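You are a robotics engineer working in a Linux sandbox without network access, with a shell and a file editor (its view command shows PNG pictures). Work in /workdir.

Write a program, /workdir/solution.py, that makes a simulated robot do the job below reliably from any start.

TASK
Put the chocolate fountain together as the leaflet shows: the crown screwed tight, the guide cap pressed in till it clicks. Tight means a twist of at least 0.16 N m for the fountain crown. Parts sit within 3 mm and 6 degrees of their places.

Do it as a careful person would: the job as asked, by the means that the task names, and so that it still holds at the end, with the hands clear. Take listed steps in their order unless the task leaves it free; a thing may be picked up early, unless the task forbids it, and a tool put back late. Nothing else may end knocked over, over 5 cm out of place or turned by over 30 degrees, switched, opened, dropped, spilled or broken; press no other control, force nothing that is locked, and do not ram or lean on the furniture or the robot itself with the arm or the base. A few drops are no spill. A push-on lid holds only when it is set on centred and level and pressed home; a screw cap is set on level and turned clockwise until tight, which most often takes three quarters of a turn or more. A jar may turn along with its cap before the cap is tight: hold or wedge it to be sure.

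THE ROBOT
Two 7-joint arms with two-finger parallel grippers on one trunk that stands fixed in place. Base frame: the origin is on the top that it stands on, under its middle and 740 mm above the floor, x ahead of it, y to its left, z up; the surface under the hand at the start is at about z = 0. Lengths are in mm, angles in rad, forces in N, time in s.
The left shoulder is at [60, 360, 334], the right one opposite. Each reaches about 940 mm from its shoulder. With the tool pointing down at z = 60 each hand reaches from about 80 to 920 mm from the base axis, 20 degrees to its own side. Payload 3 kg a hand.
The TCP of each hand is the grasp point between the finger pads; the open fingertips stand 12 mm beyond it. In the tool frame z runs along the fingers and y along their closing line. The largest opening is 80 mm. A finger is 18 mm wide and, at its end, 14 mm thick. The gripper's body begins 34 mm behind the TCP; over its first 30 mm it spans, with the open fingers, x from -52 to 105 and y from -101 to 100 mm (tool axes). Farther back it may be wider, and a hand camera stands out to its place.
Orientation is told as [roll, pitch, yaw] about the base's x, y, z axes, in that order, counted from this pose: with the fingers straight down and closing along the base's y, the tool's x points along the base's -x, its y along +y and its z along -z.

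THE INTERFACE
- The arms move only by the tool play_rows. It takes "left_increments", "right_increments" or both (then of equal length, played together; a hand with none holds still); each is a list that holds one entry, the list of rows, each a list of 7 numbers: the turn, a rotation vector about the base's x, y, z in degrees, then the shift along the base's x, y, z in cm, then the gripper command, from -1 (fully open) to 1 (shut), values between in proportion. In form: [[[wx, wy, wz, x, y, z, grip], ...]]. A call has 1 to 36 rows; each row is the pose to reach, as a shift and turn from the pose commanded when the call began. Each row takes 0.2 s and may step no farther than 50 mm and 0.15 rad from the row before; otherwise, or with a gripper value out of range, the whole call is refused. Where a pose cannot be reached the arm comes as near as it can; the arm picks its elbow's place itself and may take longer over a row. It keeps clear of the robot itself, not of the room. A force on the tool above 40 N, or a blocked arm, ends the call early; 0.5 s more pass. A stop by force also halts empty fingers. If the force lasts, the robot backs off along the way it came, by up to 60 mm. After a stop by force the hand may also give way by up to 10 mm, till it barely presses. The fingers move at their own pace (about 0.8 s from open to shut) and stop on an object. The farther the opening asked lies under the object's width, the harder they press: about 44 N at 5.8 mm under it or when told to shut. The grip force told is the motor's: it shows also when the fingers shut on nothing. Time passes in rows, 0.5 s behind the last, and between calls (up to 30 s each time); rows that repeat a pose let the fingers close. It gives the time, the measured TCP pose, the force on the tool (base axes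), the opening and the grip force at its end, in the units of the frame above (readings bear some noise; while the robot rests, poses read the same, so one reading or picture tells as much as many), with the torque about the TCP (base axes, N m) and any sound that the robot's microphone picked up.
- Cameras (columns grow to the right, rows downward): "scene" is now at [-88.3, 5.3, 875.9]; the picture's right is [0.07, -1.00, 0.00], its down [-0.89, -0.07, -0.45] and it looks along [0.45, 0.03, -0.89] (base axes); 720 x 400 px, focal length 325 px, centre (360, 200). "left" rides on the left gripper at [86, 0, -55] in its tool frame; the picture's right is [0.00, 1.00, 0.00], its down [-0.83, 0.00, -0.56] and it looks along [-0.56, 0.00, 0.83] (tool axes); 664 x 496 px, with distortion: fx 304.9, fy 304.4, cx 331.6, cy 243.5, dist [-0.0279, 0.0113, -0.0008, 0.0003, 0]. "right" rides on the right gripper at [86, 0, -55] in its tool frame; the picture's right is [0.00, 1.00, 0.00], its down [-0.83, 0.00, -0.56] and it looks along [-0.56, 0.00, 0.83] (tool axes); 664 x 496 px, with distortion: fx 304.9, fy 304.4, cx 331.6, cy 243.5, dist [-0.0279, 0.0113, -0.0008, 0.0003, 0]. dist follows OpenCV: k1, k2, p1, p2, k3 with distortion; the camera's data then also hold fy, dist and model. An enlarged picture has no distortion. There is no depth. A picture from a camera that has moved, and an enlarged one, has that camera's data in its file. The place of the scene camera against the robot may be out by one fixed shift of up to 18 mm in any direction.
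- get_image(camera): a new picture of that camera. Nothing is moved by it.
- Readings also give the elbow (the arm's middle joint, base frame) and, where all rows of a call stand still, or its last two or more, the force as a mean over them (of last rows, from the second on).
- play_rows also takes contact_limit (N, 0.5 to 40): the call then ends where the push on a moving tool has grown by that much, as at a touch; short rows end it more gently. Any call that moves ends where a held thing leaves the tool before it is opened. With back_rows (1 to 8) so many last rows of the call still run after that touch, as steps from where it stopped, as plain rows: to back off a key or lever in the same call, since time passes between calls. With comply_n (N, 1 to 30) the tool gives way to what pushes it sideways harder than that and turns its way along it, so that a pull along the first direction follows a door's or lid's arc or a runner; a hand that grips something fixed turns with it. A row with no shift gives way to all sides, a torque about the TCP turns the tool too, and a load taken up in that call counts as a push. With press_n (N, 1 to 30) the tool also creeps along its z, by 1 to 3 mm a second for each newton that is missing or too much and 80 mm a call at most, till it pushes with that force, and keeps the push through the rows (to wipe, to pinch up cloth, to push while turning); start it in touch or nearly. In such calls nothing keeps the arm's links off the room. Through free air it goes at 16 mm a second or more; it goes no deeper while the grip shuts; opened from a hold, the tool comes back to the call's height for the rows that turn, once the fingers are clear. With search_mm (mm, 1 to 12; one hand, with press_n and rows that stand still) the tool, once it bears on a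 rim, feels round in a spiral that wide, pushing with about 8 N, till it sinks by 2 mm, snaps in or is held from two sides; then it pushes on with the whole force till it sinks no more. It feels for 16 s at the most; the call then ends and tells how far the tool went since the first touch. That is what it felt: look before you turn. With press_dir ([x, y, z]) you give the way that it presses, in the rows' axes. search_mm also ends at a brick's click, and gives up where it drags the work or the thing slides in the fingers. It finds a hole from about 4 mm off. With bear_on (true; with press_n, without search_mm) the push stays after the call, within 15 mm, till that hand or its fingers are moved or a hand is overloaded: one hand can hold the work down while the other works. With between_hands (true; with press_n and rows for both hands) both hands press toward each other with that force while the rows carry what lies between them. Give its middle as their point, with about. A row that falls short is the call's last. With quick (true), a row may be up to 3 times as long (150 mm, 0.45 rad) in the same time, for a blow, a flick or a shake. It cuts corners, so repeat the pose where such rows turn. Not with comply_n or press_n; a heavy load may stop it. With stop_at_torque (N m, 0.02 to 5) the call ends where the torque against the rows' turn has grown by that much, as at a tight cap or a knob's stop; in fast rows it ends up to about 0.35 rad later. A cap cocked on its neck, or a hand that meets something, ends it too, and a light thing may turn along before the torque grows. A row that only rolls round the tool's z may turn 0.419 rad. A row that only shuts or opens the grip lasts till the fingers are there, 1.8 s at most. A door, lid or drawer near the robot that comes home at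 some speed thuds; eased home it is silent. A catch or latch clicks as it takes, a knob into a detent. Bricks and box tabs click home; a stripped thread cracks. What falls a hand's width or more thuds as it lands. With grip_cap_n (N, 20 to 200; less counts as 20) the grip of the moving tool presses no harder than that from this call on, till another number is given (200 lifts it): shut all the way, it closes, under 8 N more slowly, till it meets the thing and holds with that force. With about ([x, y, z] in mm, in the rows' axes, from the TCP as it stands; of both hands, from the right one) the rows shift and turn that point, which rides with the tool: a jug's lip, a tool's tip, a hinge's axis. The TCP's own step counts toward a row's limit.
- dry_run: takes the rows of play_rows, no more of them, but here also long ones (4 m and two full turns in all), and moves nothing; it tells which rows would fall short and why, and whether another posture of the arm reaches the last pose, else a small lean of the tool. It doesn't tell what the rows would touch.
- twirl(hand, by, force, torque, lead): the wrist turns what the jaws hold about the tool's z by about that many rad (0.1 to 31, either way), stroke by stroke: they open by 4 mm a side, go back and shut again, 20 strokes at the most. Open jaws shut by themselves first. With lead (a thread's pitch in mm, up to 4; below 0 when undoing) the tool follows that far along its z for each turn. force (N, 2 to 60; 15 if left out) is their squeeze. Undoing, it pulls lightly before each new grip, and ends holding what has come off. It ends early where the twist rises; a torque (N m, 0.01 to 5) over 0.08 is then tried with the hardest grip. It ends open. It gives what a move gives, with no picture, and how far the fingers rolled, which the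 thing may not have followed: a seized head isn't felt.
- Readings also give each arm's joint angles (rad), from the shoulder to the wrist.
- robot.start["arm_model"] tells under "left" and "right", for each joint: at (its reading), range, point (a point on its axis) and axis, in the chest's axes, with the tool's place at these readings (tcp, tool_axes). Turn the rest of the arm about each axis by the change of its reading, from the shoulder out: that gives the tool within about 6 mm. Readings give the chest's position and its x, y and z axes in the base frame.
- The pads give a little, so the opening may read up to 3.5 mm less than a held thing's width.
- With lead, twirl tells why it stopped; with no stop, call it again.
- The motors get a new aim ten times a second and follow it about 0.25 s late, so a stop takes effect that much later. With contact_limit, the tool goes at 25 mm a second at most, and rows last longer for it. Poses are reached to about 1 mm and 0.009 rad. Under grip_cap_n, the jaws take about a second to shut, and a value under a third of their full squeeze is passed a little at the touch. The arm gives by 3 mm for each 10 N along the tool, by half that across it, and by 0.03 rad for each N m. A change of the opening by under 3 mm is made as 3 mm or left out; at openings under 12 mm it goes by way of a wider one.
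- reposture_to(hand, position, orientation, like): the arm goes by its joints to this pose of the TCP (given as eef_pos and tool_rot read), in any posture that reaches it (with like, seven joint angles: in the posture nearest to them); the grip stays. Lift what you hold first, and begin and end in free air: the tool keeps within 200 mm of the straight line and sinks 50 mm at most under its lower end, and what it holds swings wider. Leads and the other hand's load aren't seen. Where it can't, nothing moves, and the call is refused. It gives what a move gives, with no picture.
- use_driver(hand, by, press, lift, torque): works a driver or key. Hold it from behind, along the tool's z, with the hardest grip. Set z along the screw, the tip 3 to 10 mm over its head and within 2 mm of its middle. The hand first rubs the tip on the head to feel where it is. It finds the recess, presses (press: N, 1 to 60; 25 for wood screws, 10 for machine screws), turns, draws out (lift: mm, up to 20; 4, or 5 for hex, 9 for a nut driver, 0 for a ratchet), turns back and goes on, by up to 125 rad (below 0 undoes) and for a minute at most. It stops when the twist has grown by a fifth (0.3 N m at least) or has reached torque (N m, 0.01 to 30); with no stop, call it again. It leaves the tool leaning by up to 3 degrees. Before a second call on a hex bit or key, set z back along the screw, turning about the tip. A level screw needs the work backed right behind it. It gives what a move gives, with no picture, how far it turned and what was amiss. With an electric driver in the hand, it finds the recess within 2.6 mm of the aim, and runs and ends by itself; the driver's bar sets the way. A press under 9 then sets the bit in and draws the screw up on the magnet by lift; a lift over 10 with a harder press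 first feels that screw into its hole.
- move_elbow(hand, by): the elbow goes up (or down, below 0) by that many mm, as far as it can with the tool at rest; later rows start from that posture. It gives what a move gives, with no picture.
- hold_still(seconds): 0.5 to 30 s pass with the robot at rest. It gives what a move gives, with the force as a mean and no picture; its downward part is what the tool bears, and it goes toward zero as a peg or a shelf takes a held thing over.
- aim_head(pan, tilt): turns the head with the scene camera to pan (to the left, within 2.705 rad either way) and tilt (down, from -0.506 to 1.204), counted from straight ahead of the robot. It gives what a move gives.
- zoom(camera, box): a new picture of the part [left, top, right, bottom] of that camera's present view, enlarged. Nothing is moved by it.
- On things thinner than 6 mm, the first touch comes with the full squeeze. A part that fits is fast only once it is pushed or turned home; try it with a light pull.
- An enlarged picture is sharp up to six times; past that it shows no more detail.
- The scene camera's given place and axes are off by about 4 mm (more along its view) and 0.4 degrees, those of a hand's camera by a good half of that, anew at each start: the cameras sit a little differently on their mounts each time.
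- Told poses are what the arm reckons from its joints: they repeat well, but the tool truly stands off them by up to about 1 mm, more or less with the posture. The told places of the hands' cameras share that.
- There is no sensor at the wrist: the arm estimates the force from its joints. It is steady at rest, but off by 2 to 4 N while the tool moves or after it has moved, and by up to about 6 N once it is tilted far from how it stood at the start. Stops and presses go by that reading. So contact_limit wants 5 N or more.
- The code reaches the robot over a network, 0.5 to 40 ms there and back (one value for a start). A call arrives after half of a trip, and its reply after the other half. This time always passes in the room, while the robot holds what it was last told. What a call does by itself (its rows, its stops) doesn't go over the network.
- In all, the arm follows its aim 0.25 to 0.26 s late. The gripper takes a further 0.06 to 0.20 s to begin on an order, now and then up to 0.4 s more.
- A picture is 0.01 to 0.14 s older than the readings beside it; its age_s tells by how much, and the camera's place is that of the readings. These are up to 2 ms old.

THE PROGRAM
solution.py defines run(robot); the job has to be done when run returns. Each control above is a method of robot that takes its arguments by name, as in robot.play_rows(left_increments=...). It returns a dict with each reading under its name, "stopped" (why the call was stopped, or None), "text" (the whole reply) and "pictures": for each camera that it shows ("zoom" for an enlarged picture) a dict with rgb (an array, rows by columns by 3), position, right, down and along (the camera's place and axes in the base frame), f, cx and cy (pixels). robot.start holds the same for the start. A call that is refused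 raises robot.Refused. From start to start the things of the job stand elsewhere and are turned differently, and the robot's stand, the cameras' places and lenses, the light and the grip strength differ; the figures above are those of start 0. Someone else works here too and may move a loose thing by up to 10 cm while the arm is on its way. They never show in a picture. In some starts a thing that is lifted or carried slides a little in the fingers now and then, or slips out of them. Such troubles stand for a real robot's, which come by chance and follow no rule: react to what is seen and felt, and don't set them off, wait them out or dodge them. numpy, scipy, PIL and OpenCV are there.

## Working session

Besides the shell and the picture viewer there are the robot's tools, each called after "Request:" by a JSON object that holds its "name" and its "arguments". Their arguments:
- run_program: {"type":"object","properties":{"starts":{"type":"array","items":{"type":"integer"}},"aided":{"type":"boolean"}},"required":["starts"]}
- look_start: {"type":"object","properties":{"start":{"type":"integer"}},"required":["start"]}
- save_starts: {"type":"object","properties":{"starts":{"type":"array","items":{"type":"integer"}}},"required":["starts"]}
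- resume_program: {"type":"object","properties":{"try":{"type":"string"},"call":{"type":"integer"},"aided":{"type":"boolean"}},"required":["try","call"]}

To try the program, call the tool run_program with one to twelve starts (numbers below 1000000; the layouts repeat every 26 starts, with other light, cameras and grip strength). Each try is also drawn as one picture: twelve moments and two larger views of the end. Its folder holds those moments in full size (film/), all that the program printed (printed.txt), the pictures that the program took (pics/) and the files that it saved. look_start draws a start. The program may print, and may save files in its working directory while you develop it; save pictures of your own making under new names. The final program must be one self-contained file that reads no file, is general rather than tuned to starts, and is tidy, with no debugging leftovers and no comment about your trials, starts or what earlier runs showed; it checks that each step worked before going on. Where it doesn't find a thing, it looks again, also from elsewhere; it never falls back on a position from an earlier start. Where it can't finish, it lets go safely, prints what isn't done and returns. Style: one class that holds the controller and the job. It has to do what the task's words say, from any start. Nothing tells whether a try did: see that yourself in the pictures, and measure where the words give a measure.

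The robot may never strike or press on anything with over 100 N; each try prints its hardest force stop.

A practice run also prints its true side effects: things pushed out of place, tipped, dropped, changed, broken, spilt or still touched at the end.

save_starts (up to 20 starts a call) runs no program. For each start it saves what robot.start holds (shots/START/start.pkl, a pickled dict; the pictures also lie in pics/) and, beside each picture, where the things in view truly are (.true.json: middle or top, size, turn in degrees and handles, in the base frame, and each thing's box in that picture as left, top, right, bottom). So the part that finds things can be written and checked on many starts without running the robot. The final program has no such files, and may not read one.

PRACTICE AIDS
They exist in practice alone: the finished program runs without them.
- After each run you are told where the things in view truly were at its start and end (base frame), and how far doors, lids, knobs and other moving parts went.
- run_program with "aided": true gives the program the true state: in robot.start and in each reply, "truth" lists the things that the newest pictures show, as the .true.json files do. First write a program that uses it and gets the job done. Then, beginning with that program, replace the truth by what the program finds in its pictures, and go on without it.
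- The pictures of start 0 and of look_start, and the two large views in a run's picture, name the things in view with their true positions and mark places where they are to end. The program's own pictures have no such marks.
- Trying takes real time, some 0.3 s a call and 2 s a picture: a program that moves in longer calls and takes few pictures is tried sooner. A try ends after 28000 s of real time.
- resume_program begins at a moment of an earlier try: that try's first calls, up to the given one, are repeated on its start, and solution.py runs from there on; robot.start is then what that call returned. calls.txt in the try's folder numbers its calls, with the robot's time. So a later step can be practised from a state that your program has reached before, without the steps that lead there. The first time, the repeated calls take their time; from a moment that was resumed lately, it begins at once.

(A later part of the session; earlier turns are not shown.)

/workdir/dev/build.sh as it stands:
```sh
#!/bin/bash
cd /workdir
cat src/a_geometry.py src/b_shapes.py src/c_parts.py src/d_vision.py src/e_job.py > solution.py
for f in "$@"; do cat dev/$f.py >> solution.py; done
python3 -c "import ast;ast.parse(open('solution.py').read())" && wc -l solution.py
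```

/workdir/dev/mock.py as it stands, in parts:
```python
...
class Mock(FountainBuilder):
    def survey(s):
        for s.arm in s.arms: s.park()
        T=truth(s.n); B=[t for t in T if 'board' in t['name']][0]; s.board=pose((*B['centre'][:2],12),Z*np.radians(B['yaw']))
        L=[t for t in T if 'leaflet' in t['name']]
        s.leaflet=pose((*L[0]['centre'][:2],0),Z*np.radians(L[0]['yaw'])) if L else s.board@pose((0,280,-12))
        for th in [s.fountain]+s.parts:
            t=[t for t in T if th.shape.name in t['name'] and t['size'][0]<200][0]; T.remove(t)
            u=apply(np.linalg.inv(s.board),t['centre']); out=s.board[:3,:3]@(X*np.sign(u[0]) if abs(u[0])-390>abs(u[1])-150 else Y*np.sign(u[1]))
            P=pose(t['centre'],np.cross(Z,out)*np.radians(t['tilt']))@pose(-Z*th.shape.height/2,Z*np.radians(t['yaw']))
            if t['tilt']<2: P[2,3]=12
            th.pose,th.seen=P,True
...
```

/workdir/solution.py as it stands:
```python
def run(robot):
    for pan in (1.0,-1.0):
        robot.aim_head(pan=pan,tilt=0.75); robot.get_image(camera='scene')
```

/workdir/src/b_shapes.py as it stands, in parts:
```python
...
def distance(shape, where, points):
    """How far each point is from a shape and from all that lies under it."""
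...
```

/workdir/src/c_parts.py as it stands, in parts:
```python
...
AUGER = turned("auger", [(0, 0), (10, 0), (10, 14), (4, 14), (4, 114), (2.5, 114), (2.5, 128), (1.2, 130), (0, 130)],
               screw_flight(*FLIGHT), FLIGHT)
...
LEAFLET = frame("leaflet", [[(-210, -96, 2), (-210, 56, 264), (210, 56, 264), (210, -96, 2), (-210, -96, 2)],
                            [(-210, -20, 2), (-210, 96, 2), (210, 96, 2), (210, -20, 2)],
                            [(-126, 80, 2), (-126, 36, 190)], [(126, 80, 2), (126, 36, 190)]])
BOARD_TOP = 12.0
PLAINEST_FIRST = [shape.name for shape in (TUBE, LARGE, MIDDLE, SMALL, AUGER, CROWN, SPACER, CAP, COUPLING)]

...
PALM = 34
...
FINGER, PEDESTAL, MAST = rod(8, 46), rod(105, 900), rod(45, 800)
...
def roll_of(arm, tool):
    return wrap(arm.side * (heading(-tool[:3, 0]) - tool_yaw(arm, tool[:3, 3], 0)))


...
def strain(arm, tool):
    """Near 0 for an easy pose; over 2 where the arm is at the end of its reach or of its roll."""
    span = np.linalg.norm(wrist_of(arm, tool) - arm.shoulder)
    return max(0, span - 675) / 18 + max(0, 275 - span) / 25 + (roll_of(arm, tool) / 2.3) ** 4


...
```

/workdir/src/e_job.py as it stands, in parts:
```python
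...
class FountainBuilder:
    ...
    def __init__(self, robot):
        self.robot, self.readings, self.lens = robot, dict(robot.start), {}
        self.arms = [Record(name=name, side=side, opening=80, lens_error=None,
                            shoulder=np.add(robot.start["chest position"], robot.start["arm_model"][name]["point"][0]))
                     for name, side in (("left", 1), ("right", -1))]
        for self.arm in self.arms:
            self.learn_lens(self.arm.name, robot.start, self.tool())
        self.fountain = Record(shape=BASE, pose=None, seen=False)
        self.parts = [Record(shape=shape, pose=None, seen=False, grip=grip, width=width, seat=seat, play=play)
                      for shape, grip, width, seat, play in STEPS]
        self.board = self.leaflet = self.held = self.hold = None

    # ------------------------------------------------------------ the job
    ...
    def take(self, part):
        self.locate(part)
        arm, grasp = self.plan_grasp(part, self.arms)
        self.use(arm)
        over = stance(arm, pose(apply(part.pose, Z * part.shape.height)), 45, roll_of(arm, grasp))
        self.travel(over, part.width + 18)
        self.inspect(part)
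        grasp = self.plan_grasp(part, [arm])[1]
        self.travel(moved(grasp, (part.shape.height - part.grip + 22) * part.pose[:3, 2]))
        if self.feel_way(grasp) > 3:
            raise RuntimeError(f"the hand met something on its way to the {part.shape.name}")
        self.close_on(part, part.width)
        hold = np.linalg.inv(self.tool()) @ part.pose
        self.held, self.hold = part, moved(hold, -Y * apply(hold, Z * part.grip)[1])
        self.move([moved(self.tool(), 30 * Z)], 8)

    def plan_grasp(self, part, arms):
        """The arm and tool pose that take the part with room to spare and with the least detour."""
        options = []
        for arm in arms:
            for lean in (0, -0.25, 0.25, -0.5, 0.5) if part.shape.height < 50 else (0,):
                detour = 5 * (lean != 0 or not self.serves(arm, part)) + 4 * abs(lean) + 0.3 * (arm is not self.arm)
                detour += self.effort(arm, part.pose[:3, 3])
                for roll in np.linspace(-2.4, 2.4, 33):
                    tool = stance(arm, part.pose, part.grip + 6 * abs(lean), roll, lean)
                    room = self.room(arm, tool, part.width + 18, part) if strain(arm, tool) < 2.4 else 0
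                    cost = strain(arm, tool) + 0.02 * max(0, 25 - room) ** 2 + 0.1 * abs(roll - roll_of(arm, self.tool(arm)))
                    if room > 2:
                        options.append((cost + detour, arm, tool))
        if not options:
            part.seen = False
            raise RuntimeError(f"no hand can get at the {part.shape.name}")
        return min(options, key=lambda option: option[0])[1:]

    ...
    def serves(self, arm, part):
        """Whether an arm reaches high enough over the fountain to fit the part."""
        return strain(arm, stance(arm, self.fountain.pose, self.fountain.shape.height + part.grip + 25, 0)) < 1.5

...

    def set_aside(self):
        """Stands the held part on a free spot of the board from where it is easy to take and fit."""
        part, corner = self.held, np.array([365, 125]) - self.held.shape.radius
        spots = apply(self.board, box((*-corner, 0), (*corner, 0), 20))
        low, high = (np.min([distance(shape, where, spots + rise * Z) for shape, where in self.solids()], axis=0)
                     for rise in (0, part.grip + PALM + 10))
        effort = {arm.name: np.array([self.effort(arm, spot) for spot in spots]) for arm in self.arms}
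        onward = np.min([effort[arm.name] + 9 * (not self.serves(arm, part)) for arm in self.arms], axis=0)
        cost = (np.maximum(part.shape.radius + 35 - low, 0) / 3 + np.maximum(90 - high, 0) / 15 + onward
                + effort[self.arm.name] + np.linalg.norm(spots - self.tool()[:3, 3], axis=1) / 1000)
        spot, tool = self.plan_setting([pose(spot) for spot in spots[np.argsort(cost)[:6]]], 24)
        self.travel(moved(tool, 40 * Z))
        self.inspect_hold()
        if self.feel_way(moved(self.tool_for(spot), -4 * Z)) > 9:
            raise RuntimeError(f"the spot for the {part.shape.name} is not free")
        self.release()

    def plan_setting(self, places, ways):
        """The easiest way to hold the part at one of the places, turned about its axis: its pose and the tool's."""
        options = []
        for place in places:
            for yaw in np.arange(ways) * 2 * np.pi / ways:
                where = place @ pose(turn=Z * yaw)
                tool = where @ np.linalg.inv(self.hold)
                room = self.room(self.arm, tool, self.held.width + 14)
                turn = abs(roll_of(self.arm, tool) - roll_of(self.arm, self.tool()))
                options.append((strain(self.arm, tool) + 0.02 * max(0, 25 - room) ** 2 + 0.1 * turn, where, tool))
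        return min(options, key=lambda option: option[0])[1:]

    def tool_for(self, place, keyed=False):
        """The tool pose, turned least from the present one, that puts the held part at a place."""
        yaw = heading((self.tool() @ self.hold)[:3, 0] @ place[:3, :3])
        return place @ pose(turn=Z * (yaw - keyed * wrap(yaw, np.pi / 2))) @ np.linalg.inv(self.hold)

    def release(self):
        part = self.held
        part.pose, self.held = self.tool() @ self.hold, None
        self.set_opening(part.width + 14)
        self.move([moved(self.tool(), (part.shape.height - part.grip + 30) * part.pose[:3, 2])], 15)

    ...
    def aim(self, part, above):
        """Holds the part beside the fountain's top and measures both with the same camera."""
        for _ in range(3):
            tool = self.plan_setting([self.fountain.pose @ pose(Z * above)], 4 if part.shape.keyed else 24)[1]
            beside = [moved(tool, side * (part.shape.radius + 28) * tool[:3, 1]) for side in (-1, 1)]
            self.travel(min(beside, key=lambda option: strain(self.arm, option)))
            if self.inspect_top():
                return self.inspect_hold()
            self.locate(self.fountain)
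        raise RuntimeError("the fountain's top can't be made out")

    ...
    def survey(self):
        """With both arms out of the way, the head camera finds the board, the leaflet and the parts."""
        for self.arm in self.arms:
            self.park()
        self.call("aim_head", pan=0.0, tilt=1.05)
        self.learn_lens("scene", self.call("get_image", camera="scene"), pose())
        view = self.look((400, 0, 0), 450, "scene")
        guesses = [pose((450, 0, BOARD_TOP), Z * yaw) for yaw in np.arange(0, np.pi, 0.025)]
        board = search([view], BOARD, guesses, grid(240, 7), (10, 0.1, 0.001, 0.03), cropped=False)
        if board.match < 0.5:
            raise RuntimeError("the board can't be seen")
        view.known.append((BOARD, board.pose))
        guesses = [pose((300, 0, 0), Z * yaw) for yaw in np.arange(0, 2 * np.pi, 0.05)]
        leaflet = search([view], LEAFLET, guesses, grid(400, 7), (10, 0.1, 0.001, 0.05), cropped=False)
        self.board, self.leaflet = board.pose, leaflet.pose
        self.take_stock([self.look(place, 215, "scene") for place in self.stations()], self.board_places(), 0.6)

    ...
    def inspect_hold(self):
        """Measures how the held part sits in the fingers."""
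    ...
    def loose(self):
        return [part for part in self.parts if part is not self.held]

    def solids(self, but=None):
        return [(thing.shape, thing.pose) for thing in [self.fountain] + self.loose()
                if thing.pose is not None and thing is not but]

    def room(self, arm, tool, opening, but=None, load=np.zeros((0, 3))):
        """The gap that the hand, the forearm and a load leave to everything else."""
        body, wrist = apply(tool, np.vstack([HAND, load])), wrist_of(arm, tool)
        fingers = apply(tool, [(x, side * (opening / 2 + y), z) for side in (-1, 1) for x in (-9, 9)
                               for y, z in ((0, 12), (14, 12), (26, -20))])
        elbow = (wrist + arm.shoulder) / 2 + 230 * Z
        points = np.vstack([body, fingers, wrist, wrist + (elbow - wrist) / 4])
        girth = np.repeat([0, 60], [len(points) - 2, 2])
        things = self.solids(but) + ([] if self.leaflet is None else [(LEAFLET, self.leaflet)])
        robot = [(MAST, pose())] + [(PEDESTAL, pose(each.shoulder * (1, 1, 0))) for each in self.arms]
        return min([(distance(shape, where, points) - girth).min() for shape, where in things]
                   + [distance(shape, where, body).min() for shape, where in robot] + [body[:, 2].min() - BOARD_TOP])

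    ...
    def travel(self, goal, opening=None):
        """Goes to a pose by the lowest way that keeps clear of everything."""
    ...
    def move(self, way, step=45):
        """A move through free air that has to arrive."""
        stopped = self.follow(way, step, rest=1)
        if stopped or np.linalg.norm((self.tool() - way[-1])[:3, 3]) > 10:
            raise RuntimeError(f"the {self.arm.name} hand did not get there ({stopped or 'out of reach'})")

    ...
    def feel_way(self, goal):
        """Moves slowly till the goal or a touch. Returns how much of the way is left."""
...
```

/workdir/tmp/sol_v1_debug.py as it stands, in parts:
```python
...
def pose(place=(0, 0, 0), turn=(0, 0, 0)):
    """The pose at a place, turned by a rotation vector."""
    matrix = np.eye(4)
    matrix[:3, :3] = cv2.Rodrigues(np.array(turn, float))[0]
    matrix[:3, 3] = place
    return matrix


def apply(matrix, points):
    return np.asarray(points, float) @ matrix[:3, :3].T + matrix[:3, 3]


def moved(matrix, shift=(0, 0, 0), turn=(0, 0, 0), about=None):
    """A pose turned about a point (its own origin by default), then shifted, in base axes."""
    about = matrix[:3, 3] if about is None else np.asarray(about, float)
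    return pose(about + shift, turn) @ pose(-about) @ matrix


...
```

```bash
cd /workdir; export OMP_NUM_THREADS=1; python3 - <<'EOF'
import re
p='src/e_job.py'; s=open(p).read()
old=s[s.index('    def set_aside(self):'):s.index('    def tool_for(self')]
new='''    def set_aside(self):
        """Stands the held part on a free spot of the board from where it is easy to take and fit."""
        part, corner = self.held, np.array([365, 125]) - self.held.shape.radius
        spots = apply(self.board, box((*-corner, 0), (*corner, 0), 25))
        low, high = (np.min([distance(*solid, spots + rise * Z) for solid in self.solids() + self.column], axis=0)
                     for rise in (0, part.grip + PALM + 10))
        effort = {arm.name: np.array([self.effort(arm, spot) for spot in spots]) for arm in self.arms}
        cost = (np.maximum(part.shape.radius + 35 - low, 0) / 3 + np.maximum(110 - high, 0) / 15
                + np.min([effort[arm.name] + 9 * (not self.serves(arm, part)) for arm in self.arms], axis=0)
                + effort[self.arm.name] + np.linalg.norm(spots - self.tool()[:3, 3], axis=1) / 1000)
        plans = [(cost[k], *self.plan_setting(pose(spots[k]), 16), pose(spots[k])) for k in np.argsort(cost)[:30]]
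        tool, spot = min(plans, key=lambda plan: plan[0] + plan[1])[2:]
        self.travel(moved(tool, 40 * Z))
        self.inspect_hold()
        if self.feel_way(moved(self.tool_for(spot), -4 * Z)) > 9:
            raise RuntimeError(f"the spot for the {part.shape.name} is not free")
        self.release()

    def plan_setting(self, place, ways):
        """The cost and tool pose of the easiest way to hold the part at a place, turned about its axis."""
        options = []
        for yaw in np.arange(ways) * 2 * np.pi / ways:
            tool = place @ pose(turn=Z * yaw) @ np.linalg.inv(self.hold)
            options.append((self.awkwardness(self.arm, tool, self.room(self.arm, tool, self.held.width + 14)), tool))
        return min(options, key=lambda option: option[0])

    def awkwardness(self, arm, tool, room):
        turn = abs(roll_of(arm, tool) - roll_of(arm, self.tool(arm)))
        return strain(arm, tool) + 0.02 * max(0, 25 - room) ** 2 + 0.1 * turn

'''
s=s.replace(old,new)
s=s.replace('''                    cost = strain(arm, tool) + 0.02 * max(0, 25 - room) ** 2 + 0.1 * abs(roll - roll_of(arm, self.tool(arm)))
                    if room > 2:
                        options.append((cost + detour, arm, tool))''','''                    if room > 2:
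                        options.append((self.awkwardness(arm, tool, room) + detour, arm, tool))''')
s=s.replace("self.plan_setting([self.fountain.pose @ pose(Z * above)], 4 if","self.plan_setting(self.fountain.pose @ pose(Z * above), 4 if")
s=s.replace('''        self.board = self.leaflet = self.held = self.hold = None
''','''        self.column = [(MAST, pose())] + [(PEDESTAL, pose(arm.shoulder * (1, 1, 0))) for arm in self.arms]
        self.fixtures, self.board, self.held, self.hold = [], None, None, None
''')
s=s.replace('''        self.board, self.leaflet = board.pose, leaflet.pose
''','''        self.board, self.fixtures = board.pose, [(LEAFLET, leaflet.pose)]
''')
s=s.replace('''        return [(thing.shape, thing.pose) for thing in [self.fountain] + self.loose()
                if thing.pose is not None and thing is not but]''','''        return self.fixtures + [(thing.shape, thing.pose) for thing in [self.fountain] + self.loose()
                                if thing.pose is not None and thing is not but]''')
s=s.replace('''        things = self.solids(but) + ([] if self.leaflet is None else [(LEAFLET, self.leaflet)])
        robot = [(MAST, pose())] + [(PEDESTAL, pose(each.shoulder * (1, 1, 0))) for each in self.arms]
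        return min([(distance(shape, where, points) - girth).min() for shape, where in things]
                   + [distance(shape, where, body).min() for shape, where in robot] + [body[:, 2].min() - BOARD_TOP])''','''        return min([(distance(*solid, points) - girth).min() for solid in self.solids(but)]
                   + [distance(*solid, body).min() for solid in self.column] + [body[:, 2].min() - BOARD_TOP])''')
s=s.replace('''        self.move([moved(self.tool(), 30 * Z)], 8)
''','''        self.move([moved(self.tool(), 30 * Z)], 8)
        if part.shape is AUGER and len(self.fixtures) == 1:
            self.fixtures.append((PEG, part.pose))
''')
open(p,'w').write(s)
p='src/c_parts.py'; s=open(p).read()
s=s.replace('BOARD_TOP = 12.0\n','PEG = rod(6, 11)  # the auger stands on it\nBOARD_TOP = 12.0\n')
open(p,'w').write(s)
p='dev/mock.py'; s=open(p).read()
s=s.replace("s.leaflet=pose((*L[0]['centre'][:2],0),Z*np.radians(L[0]['yaw'])) if L else s.board@pose((0,280,-12))","s.fixtures=[(LEAFLET,pose((*L[0]['centre'][:2],0),Z*np.radians(L[0]['yaw'])) if L else s.board@pose((0,280,-12)))]")
open(p,'w').write(s)
EOF
(python3 dev/mock.py 0 2 3 6 12 14 > tmp/m1.txt 2>&1 &) ; python3 dev/mock.py 15 17 19 20 21 > tmp/m2.txt 2>&1; sleep 10; cat tmp/m1.txt tmp/m2.txt
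```

```text
0 t318 L L R R R R R R R R | room 13 middle tier right [392, -38, 275] | strain 1.3 crown right [441, -29, 288] 
2 t346 R R L L R L L5 >[423 217] L L L L | room 13 middle tier left [408, 7, 275] | strain 1.3 crown left [448, -23, 288] 
3 t328 R5!12 >[ 559 -298] R R R R R R R R R L | room 7 drive coupling right [604, -58, 71] | strain 1.3 crown right [475, -59, 288] 
6 t359 R5!10 >[ 625 -190] R L!12 L L R5!11 >[ 546 -227] R R R L L L | room 6 drive coupling right [621, -73, 71] | strain 1.3 crown left [504, -29, 288] 
12 t363 L2 >[616 133] L L R L R L R R L L | room 13 middle tier left [546, 22, 275] | strain 2.0 spacer right [367, -407, 155] 
14 t346 R5!8 >[ 375 -218] R L L L L L L5!12 >[ 272 -310] L L L L | room 0 spacer left [202, -349, 67] | strain 2.6 drive coupling right [358, -243, 182] 
15 t375 R R R L >[425 281] R R R R R R L >[505 225] R | room 10 riser tube right [671, -266, 345] | strain 1.3 riser tube right [389, -368, 162] 
17 t355 R5!8 >[ 611 -178] R R R R R2 >[ 532 -215] R L R R L L | room 7 drive coupling right [605, -64, 71] | strain 1.5 riser tube right [384, -342, 159] 
19 t368 R R R >[ 585 -154] L L R R L R L!13 L | room 13 crown left [575, 256, 36] | strain 1.8 spacer left [363, -356, 286] 
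20 t340 R5!8 >[ 505 -286] R R R L R R R L L L | room 4 drive coupling right [505, -286, 26] | strain 1.3 crown left [495, -30, 288] 
21 t348 L L L R R L L L R R | room 13 middle tier left [474, 25, 275] | strain 1.8 spacer left [521, -273, 256] 
```

```bash
cd /workdir; dev/build.sh debug
```

```text
1128 solution.py
```

Request:
{"name": "run_program", "arguments": {"starts": [0,14,15,20], "aided": true}}

```text
start 0: the program ran to its end; ended at 59 s after 27 calls; force stops 0; side effects: none; picture: runs/024_start0/film.png
truly, at the start (base frame, mm): fountain base middle [441.0, -29.0, 55.0], turned 135.0 degrees; drive coupling middle [553.0, 68.0, 25.0], turned -145.0 degrees; white auger middle [539.0, -213.0, 77.0], turned 135.0 degrees; riser tube middle [670.0, -193.0, 86.0], turned -50.0 degrees; large tier middle [135.0, 162.0, 30.0], turned -96.0 degrees; black spacer middle [667.0, -367.0, 18.0], turned 53.0 degrees; middle tier middle [278.0, 42.0, 30.0], turned 135.0 degrees; black spacer middle [473.0, -197.0, 22.0], turned 114.0 degrees; small tier middle [401.0, 148.0, 30.0], turned 156.0 degrees; fountain crown middle [300.0, 205.0, 25.0], turned 135.0 degrees; guide cap middle [260.0, 257.0, 27.0], turned 61.0 degrees; fountain board middle [448.0, -22.0, 12.0], turned 135.0 degrees; fountain leaflet middle [284.0, -295.0, 133.0], turned 140.0 degrees
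truly, at the end (base frame, mm): fountain base middle [441.0, -29.0, 55.0], turned 135.0 degrees; drive coupling middle [553.0, 68.0, 25.0], turned -145.0 degrees; white auger middle [539.0, -213.0, 77.0], turned 135.0 degrees; riser tube middle [670.0, -193.0, 86.0], turned -50.0 degrees; large tier middle [135.0, 162.0, 30.0], turned -96.0 degrees; black spacer middle [667.0, -367.0, 18.0], turned 53.0 degrees; middle tier middle [278.0, 42.0, 30.0], turned 135.0 degrees; black spacer middle [473.0, -197.0, 22.0], turned 114.0 degrees; small tier middle [401.0, 148.0, 30.0], turned 156.0 degrees; fountain crown middle [300.0, 205.0, 25.0], turned 135.0 degrees; guide cap middle [260.0, 257.0, 27.0], turned 61.0 degrees
stock #8 base? coup[555 66] auge[542 -221] tube[673 -201] larg[127 163] spac[473 -205] midd[274 40] spac[668 -376]T31 smal[400 148] crow[295 206] cap[255 260] real 70
   SHORT #9 ['right hand out of reach, approached as far as the arm can: row 29 (row 29: the arm would meet the other arm; short by 39.0 mm and 0.052 rad)']
Trying again: the right hand did not get there (out of reach).
   SHORT #12 ['right hand out of reach, approached as far as the arm can: row 2 (row 2: the arm would meet the other arm; short by 39.0 mm and 0.052 rad)']
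Trying again: the right hand did not get there (out of reach).
   SHORT #15 ['right hand out of reach, approached as far as the arm can: row 2 (row 2: the arm would meet the other arm; short by 39.0 mm and 0.052 rad)']
Trying again: the right hand did not get there (out of reach).
   SHORT #18 ['right hand out of reach, approached as far as the arm can: row 2 (row 2: the arm would meet the other arm; short by 39.0 mm and 0.052 rad)']
Trying again: the right hand did not get there (out of reach).
   SHORT #21 ['right hand out of reach, approached as far as the arm can: row 2 (row 2: the arm would meet the other arm; short by 39.0 mm and 0.052 rad)']
Trying again: the right hand did not get there (out of reach).
   SHORT #24 ['right hand out of reach, approached as far as the arm can: row 2 (row 2: the arm would meet the other arm; short by 39.0 mm and 0.052 rad)']
Stopped: the right hand did not get there (out of reach). Not done: drive coupling, auger, riser tube, large tier, spacer, middle tier, spacer, small tier, crown, guide cap
END #27 t59 real 224

start 14: the program ran to its end; ended at 261 s after 139 calls; force stops 0; side effects: none; picture: runs/024_start14/film.png
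truly, at the start (base frame, mm): fountain base middle [400.0, -18.0, 55.0], turned 45.0 degrees; drive coupling middle [351.0, -131.0, 25.0], turned 43.0 degrees; white auger middle [216.0, -117.0, 77.0], turned 45.0 degrees; riser tube middle [74.0, -170.0, 86.0], turned 21.0 degrees; large tier middle [603.0, 308.0, 30.0], turned -27.0 degrees; black spacer middle [288.0, -336.0, 22.0], turned 119.0 degrees; middle tier middle [470.0, 145.0, 30.0], turned 45.0 degrees; black spacer middle [202.0, -349.0, 22.0], turned 149.0 degrees; small tier middle [593.0, -41.0, 30.0], turned -147.0 degrees; fountain crown middle [633.0, 124.0, 25.0], turned 45.0 degrees; guide cap middle [573.0, 74.0, 27.0], turned 25.0 degrees; fountain board middle [407.0, -25.0, 12.0], turned 45.0 degrees
truly, at the end (base frame, mm): fountain base middle [400.0, -18.0, 55.0], turned 45.0 degrees; white auger middle [400.0, -18.0, 163.0], turned 45.0 degrees; riser tube middle [74.0, -170.0, 86.0], turned 21.0 degrees; large tier middle [603.0, 308.0, 30.0], turned -27.0 degrees; black spacer middle [288.0, -336.0, 22.0], turned 119.0 degrees; middle tier middle [470.0, 145.0, 30.0], turned 45.0 degrees; black spacer middle [202.0, -349.0, 22.0], turned 149.0 degrees; small tier middle [593.0, -41.0, 30.0], turned -147.0 degrees; fountain crown middle [633.0, 124.0, 25.0], turned 45.0 degrees; guide cap middle [573.0, 74.0, 27.0], turned 25.0 degrees
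s [0.2 -0.3 100.3] axis [-0.7 0.2] gap 22.0
release #103 at -0.2 over seat F [0.8, 0.2, 5.5]
seat -0.3 #108 t221 auger [401.6 -18.6 97.8] tilt 0.1 yaw -136.5 m[0.88]  ERR [1.6 -0.8 -0.2] tilt 0.0 yaw -1.5
stock #110 foun[402 -18] tube[75 -171] larg[606 307] spac[289 -340] midd[472 145] spac[204 -357] smal[595 -39] crow[634 123] cap[572 70] real 913
   SHORT #111 ['left hand out of reach, approached as far as the arm can: row 3 (row 3: the arm would meet the other arm; short by 34.0 mm and 0.105 rad)']
Trying again: the left hand did not get there (out of reach).
stock #115 foun[402 -18] tube[74 -171] larg[606 307] spac[289 -340] midd[472 145] spac[204 -357] smal[595 -39] crow[634 123] cap[572 70] real 928
   SHORT #116 ['left hand out of reach, approached as far as the arm can: row 4 (row 4: the arm would meet the other arm; short by 29.0 mm and 0.122 rad)']
Trying again: the left hand did not get there (out of reach).
stock #120 foun[402 -18] tube[74 -171] larg[606 307] spac[289 -340] midd[472 145] spac[204 -357] smal[595 -39] crow[634 123] cap[572 70] real 943
   SHORT #121 ['left hand out of reach, approached as far as the arm can: row 4 (row 4: the arm would meet the other arm; short by 28.0 mm and 0.122 rad)']
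Trying again: the left hand did not get there (out of reach).
stock #125 foun[402 -18] tube[74 -171] larg[606 307] spac[289 -340] midd[472 145] spac[204 -357] smal[595 -39] crow[634 123] cap[572 70] real 958
   SHORT #126 ['left hand out of reach, approached as far as the arm can: row 4 (row 4: the arm would meet the other arm; short by 31.0 mm and 0.122 rad)']
Trying again: the left hand did not get there (out of reach).
stock #130 foun[402 -18] tube[74 -171] larg[606 307] spac[289 -340] midd[472 145] spac[204 -357] smal[595 -39] crow[634 123] cap[572 70] real 975
   SHORT #131 ['left hand out of reach, approached as far as the arm can: row 4 (row 4: the arm would meet the other arm; short by 31.0 mm and 0.122 rad)']
Trying again: the left hand did not get there (out of reach).
stock #135 foun[402 -18] tube[75 -171] larg[606 307] spac[289 -340] midd[472 145] spac[204 -357] smal[595 -39] crow[634 123] cap[572 70] real 992
   SHORT #136 ['left hand out of reach, approached as far as the arm can: row 4 (row 4: the arm would meet the other arm; short by 29.0 mm and 0.122 rad)']
Stopped: the left hand did not get there (out of reach). Not done: riser tube, large tier, spacer, middle tier, spacer, small tier, crown, guide cap
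END #139 t261 real 1021

start 15: the program ran to its end; ended at 418 s after 170 calls; force stops 0; side effects: none; picture: runs/024_start15/film.png
truly, at the start (base frame, mm): fountain base middle [640.0, -267.0, 52.0], turned -177.0 degrees; drive coupling middle [619.0, -112.0, 25.0], turned 99.0 degrees; white auger middle [430.0, -226.0, 77.0], turned 91.0 degrees; riser tube middle [389.0, -368.0, 86.0], turned -33.0 degrees; large tier middle [466.0, 342.0, 30.0], turned 93.0 degrees; black spacer middle [558.0, -423.0, 18.0], turned -76.0 degrees; middle tier middle [393.0, 132.0, 30.0], turned -85.0 degrees; black spacer middle [473.0, -153.0, 22.0], turned -3.0 degrees; small tier middle [624.0, 70.0, 30.0], turned 163.0 degrees; fountain crown middle [522.0, 161.0, 25.0], turned 81.0 degrees; guide cap middle [562.0, 296.0, 27.0], turned -161.0 degrees; fountain board middle [497.0, -25.0, 12.0], turned 91.0 degrees; fountain leaflet middle [213.0, -80.0, 133.0], turned 88.0 degrees
truly, at the end (base frame, mm): fountain base middle [640.0, -267.0, 52.0], turned -177.0 degrees; drive coupling middle [645.0, -267.0, 94.0], turned -176.0 degrees; white auger middle [661.0, -266.0, 159.0], turned 94.0 degrees; riser tube middle [389.0, -368.0, 86.0], turned -33.0 degrees; large tier middle [466.0, 342.0, 30.0], turned 93.0 degrees; black spacer middle [558.0, -423.0, 18.0], turned -76.0 degrees; middle tier middle [393.0, 132.0, 30.0], turned -85.0 degrees; black spacer middle [473.0, -153.0, 22.0], turned -3.0 degrees; small tier middle [624.0, 70.0, 30.0], turned 163.0 degrees; fountain crown middle [522.0, 161.0, 25.0], turned 81.0 degrees; guide cap middle [562.0, 296.0, 27.0], turned -161.0 degrees
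ube[389 -367] larg[466 343] spac[471 -153] midd[392 133] spac[558 -417]T31 smal[625 70] crow[523 161] cap[562 296] real 724
Trying again: the auger can't be found.
stock #92 foun[637 -268]T5 auge[644 -267]?T4 tube[389 -367] larg[466 343] spac[471 -153] midd[392 133] spac[559 -420]T31 smal[625 70] crow[523 161] cap[562 296] real 769
stock #99 foun[637 -268]T5 auge[644 -267]?T4 tube[390 -369] larg[466 343] spac[474 -154] midd[393 133] spac[561 -420]T31 smal[625 69] crow[523 162] cap[564 298] real 819
stock #107 foun[636 -267]T6 auge[644 -267]?T4 tube[389 -367] larg[466 343] spac[471 -153] midd[393 134] spac[558 -418]T31 smal[625 70] crow[523 161] cap[562 296] real 911
Trying again: the auger can't be found.
stock #112 foun[637 -268]T5 auge[644 -267]?T4 tube[389 -367] larg[466 343] spac[471 -153] midd[393 134] spac[559 -420]T31 smal[625 70] crow[523 161] cap[562 296] real 952
stock #119 foun[637 -268]T5 auge[644 -267]?T4 tube[390 -369] larg[466 343] spac[474 -154] midd[393 133] spac[561 -420]T31 smal[626 69] crow[523 162] cap[565 298] real 1001
stock #127 foun[636 -267]T6 auge[644 -267]?T4 tube[389 -367] larg[466 343] spac[471 -153] midd[393 133] spac[558 -418]T31 smal[625 70] crow[523 161] cap[562 296] real 1082
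Trying again: the auger can't be found.
stock #132 foun[637 -268]T5 auge[644 -267]?T4 tube[389 -367] larg[466 343] spac[471 -153] midd[393 133] spac[559 -420]T31 smal[625 70] crow[523 161] cap[562 296] real 1122
stock #139 foun[638 -268]T5 auge[644 -267]?T4 tube[390 -369] larg[466 343] spac[474 -154] midd[393 133] spac[562 -420]T31 smal[626 70] crow[523 162] cap[565 298] real 1172
stock #147 foun[637 -267]T6 auge[644 -267]?T4 tube[390 -367] larg[466 342] spac[471 -153] midd[393 133] spac[558 -417]T31 smal[625 70] crow[523 161] cap[562 295] real 1243
Trying again: the auger can't be found.
stock #152 foun[637 -268]T5 auge[644 -267]?T4 tube[390 -367] larg[466 342] spac[471 -153] midd[393 133] spac[559 -420]T31 smal[625 70] crow[523 161] cap[562 295] real 1281
stock #159 foun[637 -268]T5 auge[644 -267]?T4 tube[390 -369] larg[466 344] spac[474 -154] midd[393 133] spac[561 -420]T31 smal[626 70] crow[523 162] cap[565 298] real 1317
stock #167 foun[637 -267]T6 auge[644 -267]?T4 tube[390 -367] larg[467 343] spac[471 -153] midd[392 134] spac[558 -418]T31 smal[625 71] crow[523 161] cap[562 296] real 1394
Stopped: the auger can't be found. Not done: auger, riser tube, large tier, spacer, middle tier, spacer, small tier, crown, guide cap
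END #170 t418 real 1415

start 20: the program ran to its end; ended at 575 s after 324 calls; force stops 0; side effects: none; picture: runs/024_start20/film.png
truly, at the start (base frame, mm): fountain base middle [495.0, -30.0, 55.0], turned 90.0 degrees; drive coupling middle [608.0, -60.0, 25.0], turned -34.0 degrees; white auger middle [435.0, -230.0, 77.0], turned 90.0 degrees; riser tube middle [640.0, -257.0, 86.0], turned -138.0 degrees; large tier middle [443.0, 336.0, 30.0], turned -96.0 degrees; black spacer middle [481.0, -391.0, 22.0], turned 150.0 degrees; middle tier middle [430.0, 135.0, 30.0], turned 90.0 degrees; black spacer middle [595.0, -330.0, 22.0], turned -158.0 degrees; small tier middle [606.0, 160.0, 30.0], turned 9.0 degrees; fountain crown middle [509.0, 225.0, 25.0], turned 176.0 degrees; guide cap middle [569.0, 294.0, 27.0], turned -1.0 degrees; fountain board middle [505.0, -30.0, 12.0], turned 90.0 degrees; fountain leaflet middle [188.0, -41.0, 133.0], turned 91.0 degrees
truly, at the end (base frame, mm): fountain base middle [495.0, -30.0, 55.0], turned 90.0 degrees; drive coupling middle [515.0, -11.0, 82.0], turned -45.0 degrees; riser tube middle [582.0, 73.0, 81.0], turned 125.0 degrees; large tier middle [560.0, 61.0, 96.0], turned 125.0 degrees; middle tier middle [589.0, 76.0, 76.0], turned 49.0 degrees; small tier middle [618.0, 90.0, 56.0], turned -166.0 degrees; fountain crown middle [641.0, 102.0, 40.0], turned -106.0 degrees; guide cap middle [569.0, 294.0, 27.0], turned -1.0 degrees
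.07] gap 35.4  []
   twist 0.06 (9,)
   #224 {'press_n': 9} pos [494.5, -30.3, 204.9] F [-0.1, -1.4, 8.2] T [-0.13, -0.12, 0.23] gap 35.1  []
   twist 0.11 (9,)
seat 0.9 #229 t418 small tier [494.0 -28.5 175.0] tilt 0.5 yaw -22.1 m[0.89]  ERR [-0.1 1.5 0.5] tilt 0.0
stock #231 foun[496 -30] crow[508 226] cap[571 295] real 1830
inspect #233 t427 crown [508.7 225.5 11.9] tilt 0.0 yaw 0.0 m[0.90]  ERR [-0.3 0.5 -0.1] tilt 0.0
grasp left roll 0.8 lean 0.00 room 33 strain 0.0 elbow [234.9, 380.9, 609.0] q [-0.4 0.3 0.6 2.5 -0.5 0.4 0.3]
top #239 t436 base [495.4 -29.6 11.1] tilt 0.5 yaw -126.1 m[0.69]  ERR [0.0 0.5 -0.9] tilt 0.0 yaw -36.1
hold #240 t436 crown [537.8 1.8 239.4] tilt 3.2 yaw -34.9 m[0.89]  ERR [-0.7 0.4 0.4] tilt 3.0
    in hand [0.2 1.2 24.5] was [0.0 0.0 23.5] axis [-0.2 -2.8] gap 47.2
   #244 {'contact_limit': 7} pos [494.0, -29.6, 241.4] F [0.9, 1.6, 1.3] T [-0.11, 0.13, 0.1] gap 47.2 touch []
   #245 {'contact_limit': 7} pos [494.1, -29.7, 241.4] F [0.5, 1.6, 1.7] T [-0.24, 0.0, 0.13] gap 47.2 touch []
release #245 at 6.7 over seat F [0.5, 1.6, 1.7]
seat 6.2 #249 t446 crown [494.4 -28.9 216.4] tilt 0.2 yaw -34.8 m[0.92]  ERR [-0.6 0.0 -0.6] tilt 0.0
   crown rel yaw 255
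   #256 {'press_n': 8} pos [494.1, -29.8, 227.1] F [-0.4, 1.6, 9.1] T [-0.19, 0.23, 0.17] gap 40.0  []
   twist 0.02 (8,)
   #263 {'press_n': 8} pos [494.5, -29.7, 226.1] F [-1.2, 2.3, 10.4] T [0.2, 0.01, 0.07] gap 38.9  []
   twist -0.13 (8,)
   #270 {'press_n': 8} pos [493.6, -30.2, 224.7] F [0.9, 1.9, 7.7] T [-0.52, 0.12, 0.1] gap 39.7  []
   twist 0.03 (8,)
   #277 {'press_n': 25} pos [495.4, -30.5, 222.5] F [-2.5, 3.3, 24.3] T [-0.08, 0.07, 0.34] gap 39.7  []
   twist 0.15 (25,)
   #284 {'press_n': 25} pos [495.7, -31.1, 221.6] F [0.2, 4.3, 24.4] T [-0.34, -0.07, 0.16] gap 38.6  []
   twist 0.05 (25,)
   #291 {'press_n': 28} pos [495.6, -30.8, 209.3] F [0.1, 6.0, 28.0] T [-0.2, -0.01, 0.17] gap 38.6  []
   twist 0.15 (28,)
   #298 {'press_n': 30} pos [495.0, -30.4, 216.0] F [-3.6, 5.9, 28.5] T [0.05, 0.36, 0.36] gap 38.6  []
   twist 0.25 (30,)
   #302 {} pos [523.0, -24.0, 267.1] F [-0.3, 0.7, 0.2] T [0.05, -0.22, 0.13] gap 79.9  ['heard: thud']
seat 0.0 #305 t546 crown [494.4 -28.9 210.1] tilt 0.2 yaw -34.8 m[0.28]  ERR [-146.6 -131.0 183.1] tilt 122.0
   crown rel yaw 129
Trying again: the crown is not on its seat.
Trying again: the fingers did not close on the crown.
Stopped: the fingers did not close on the crown. Not done: crown, guide cap
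END #324 t575 real 3124
```

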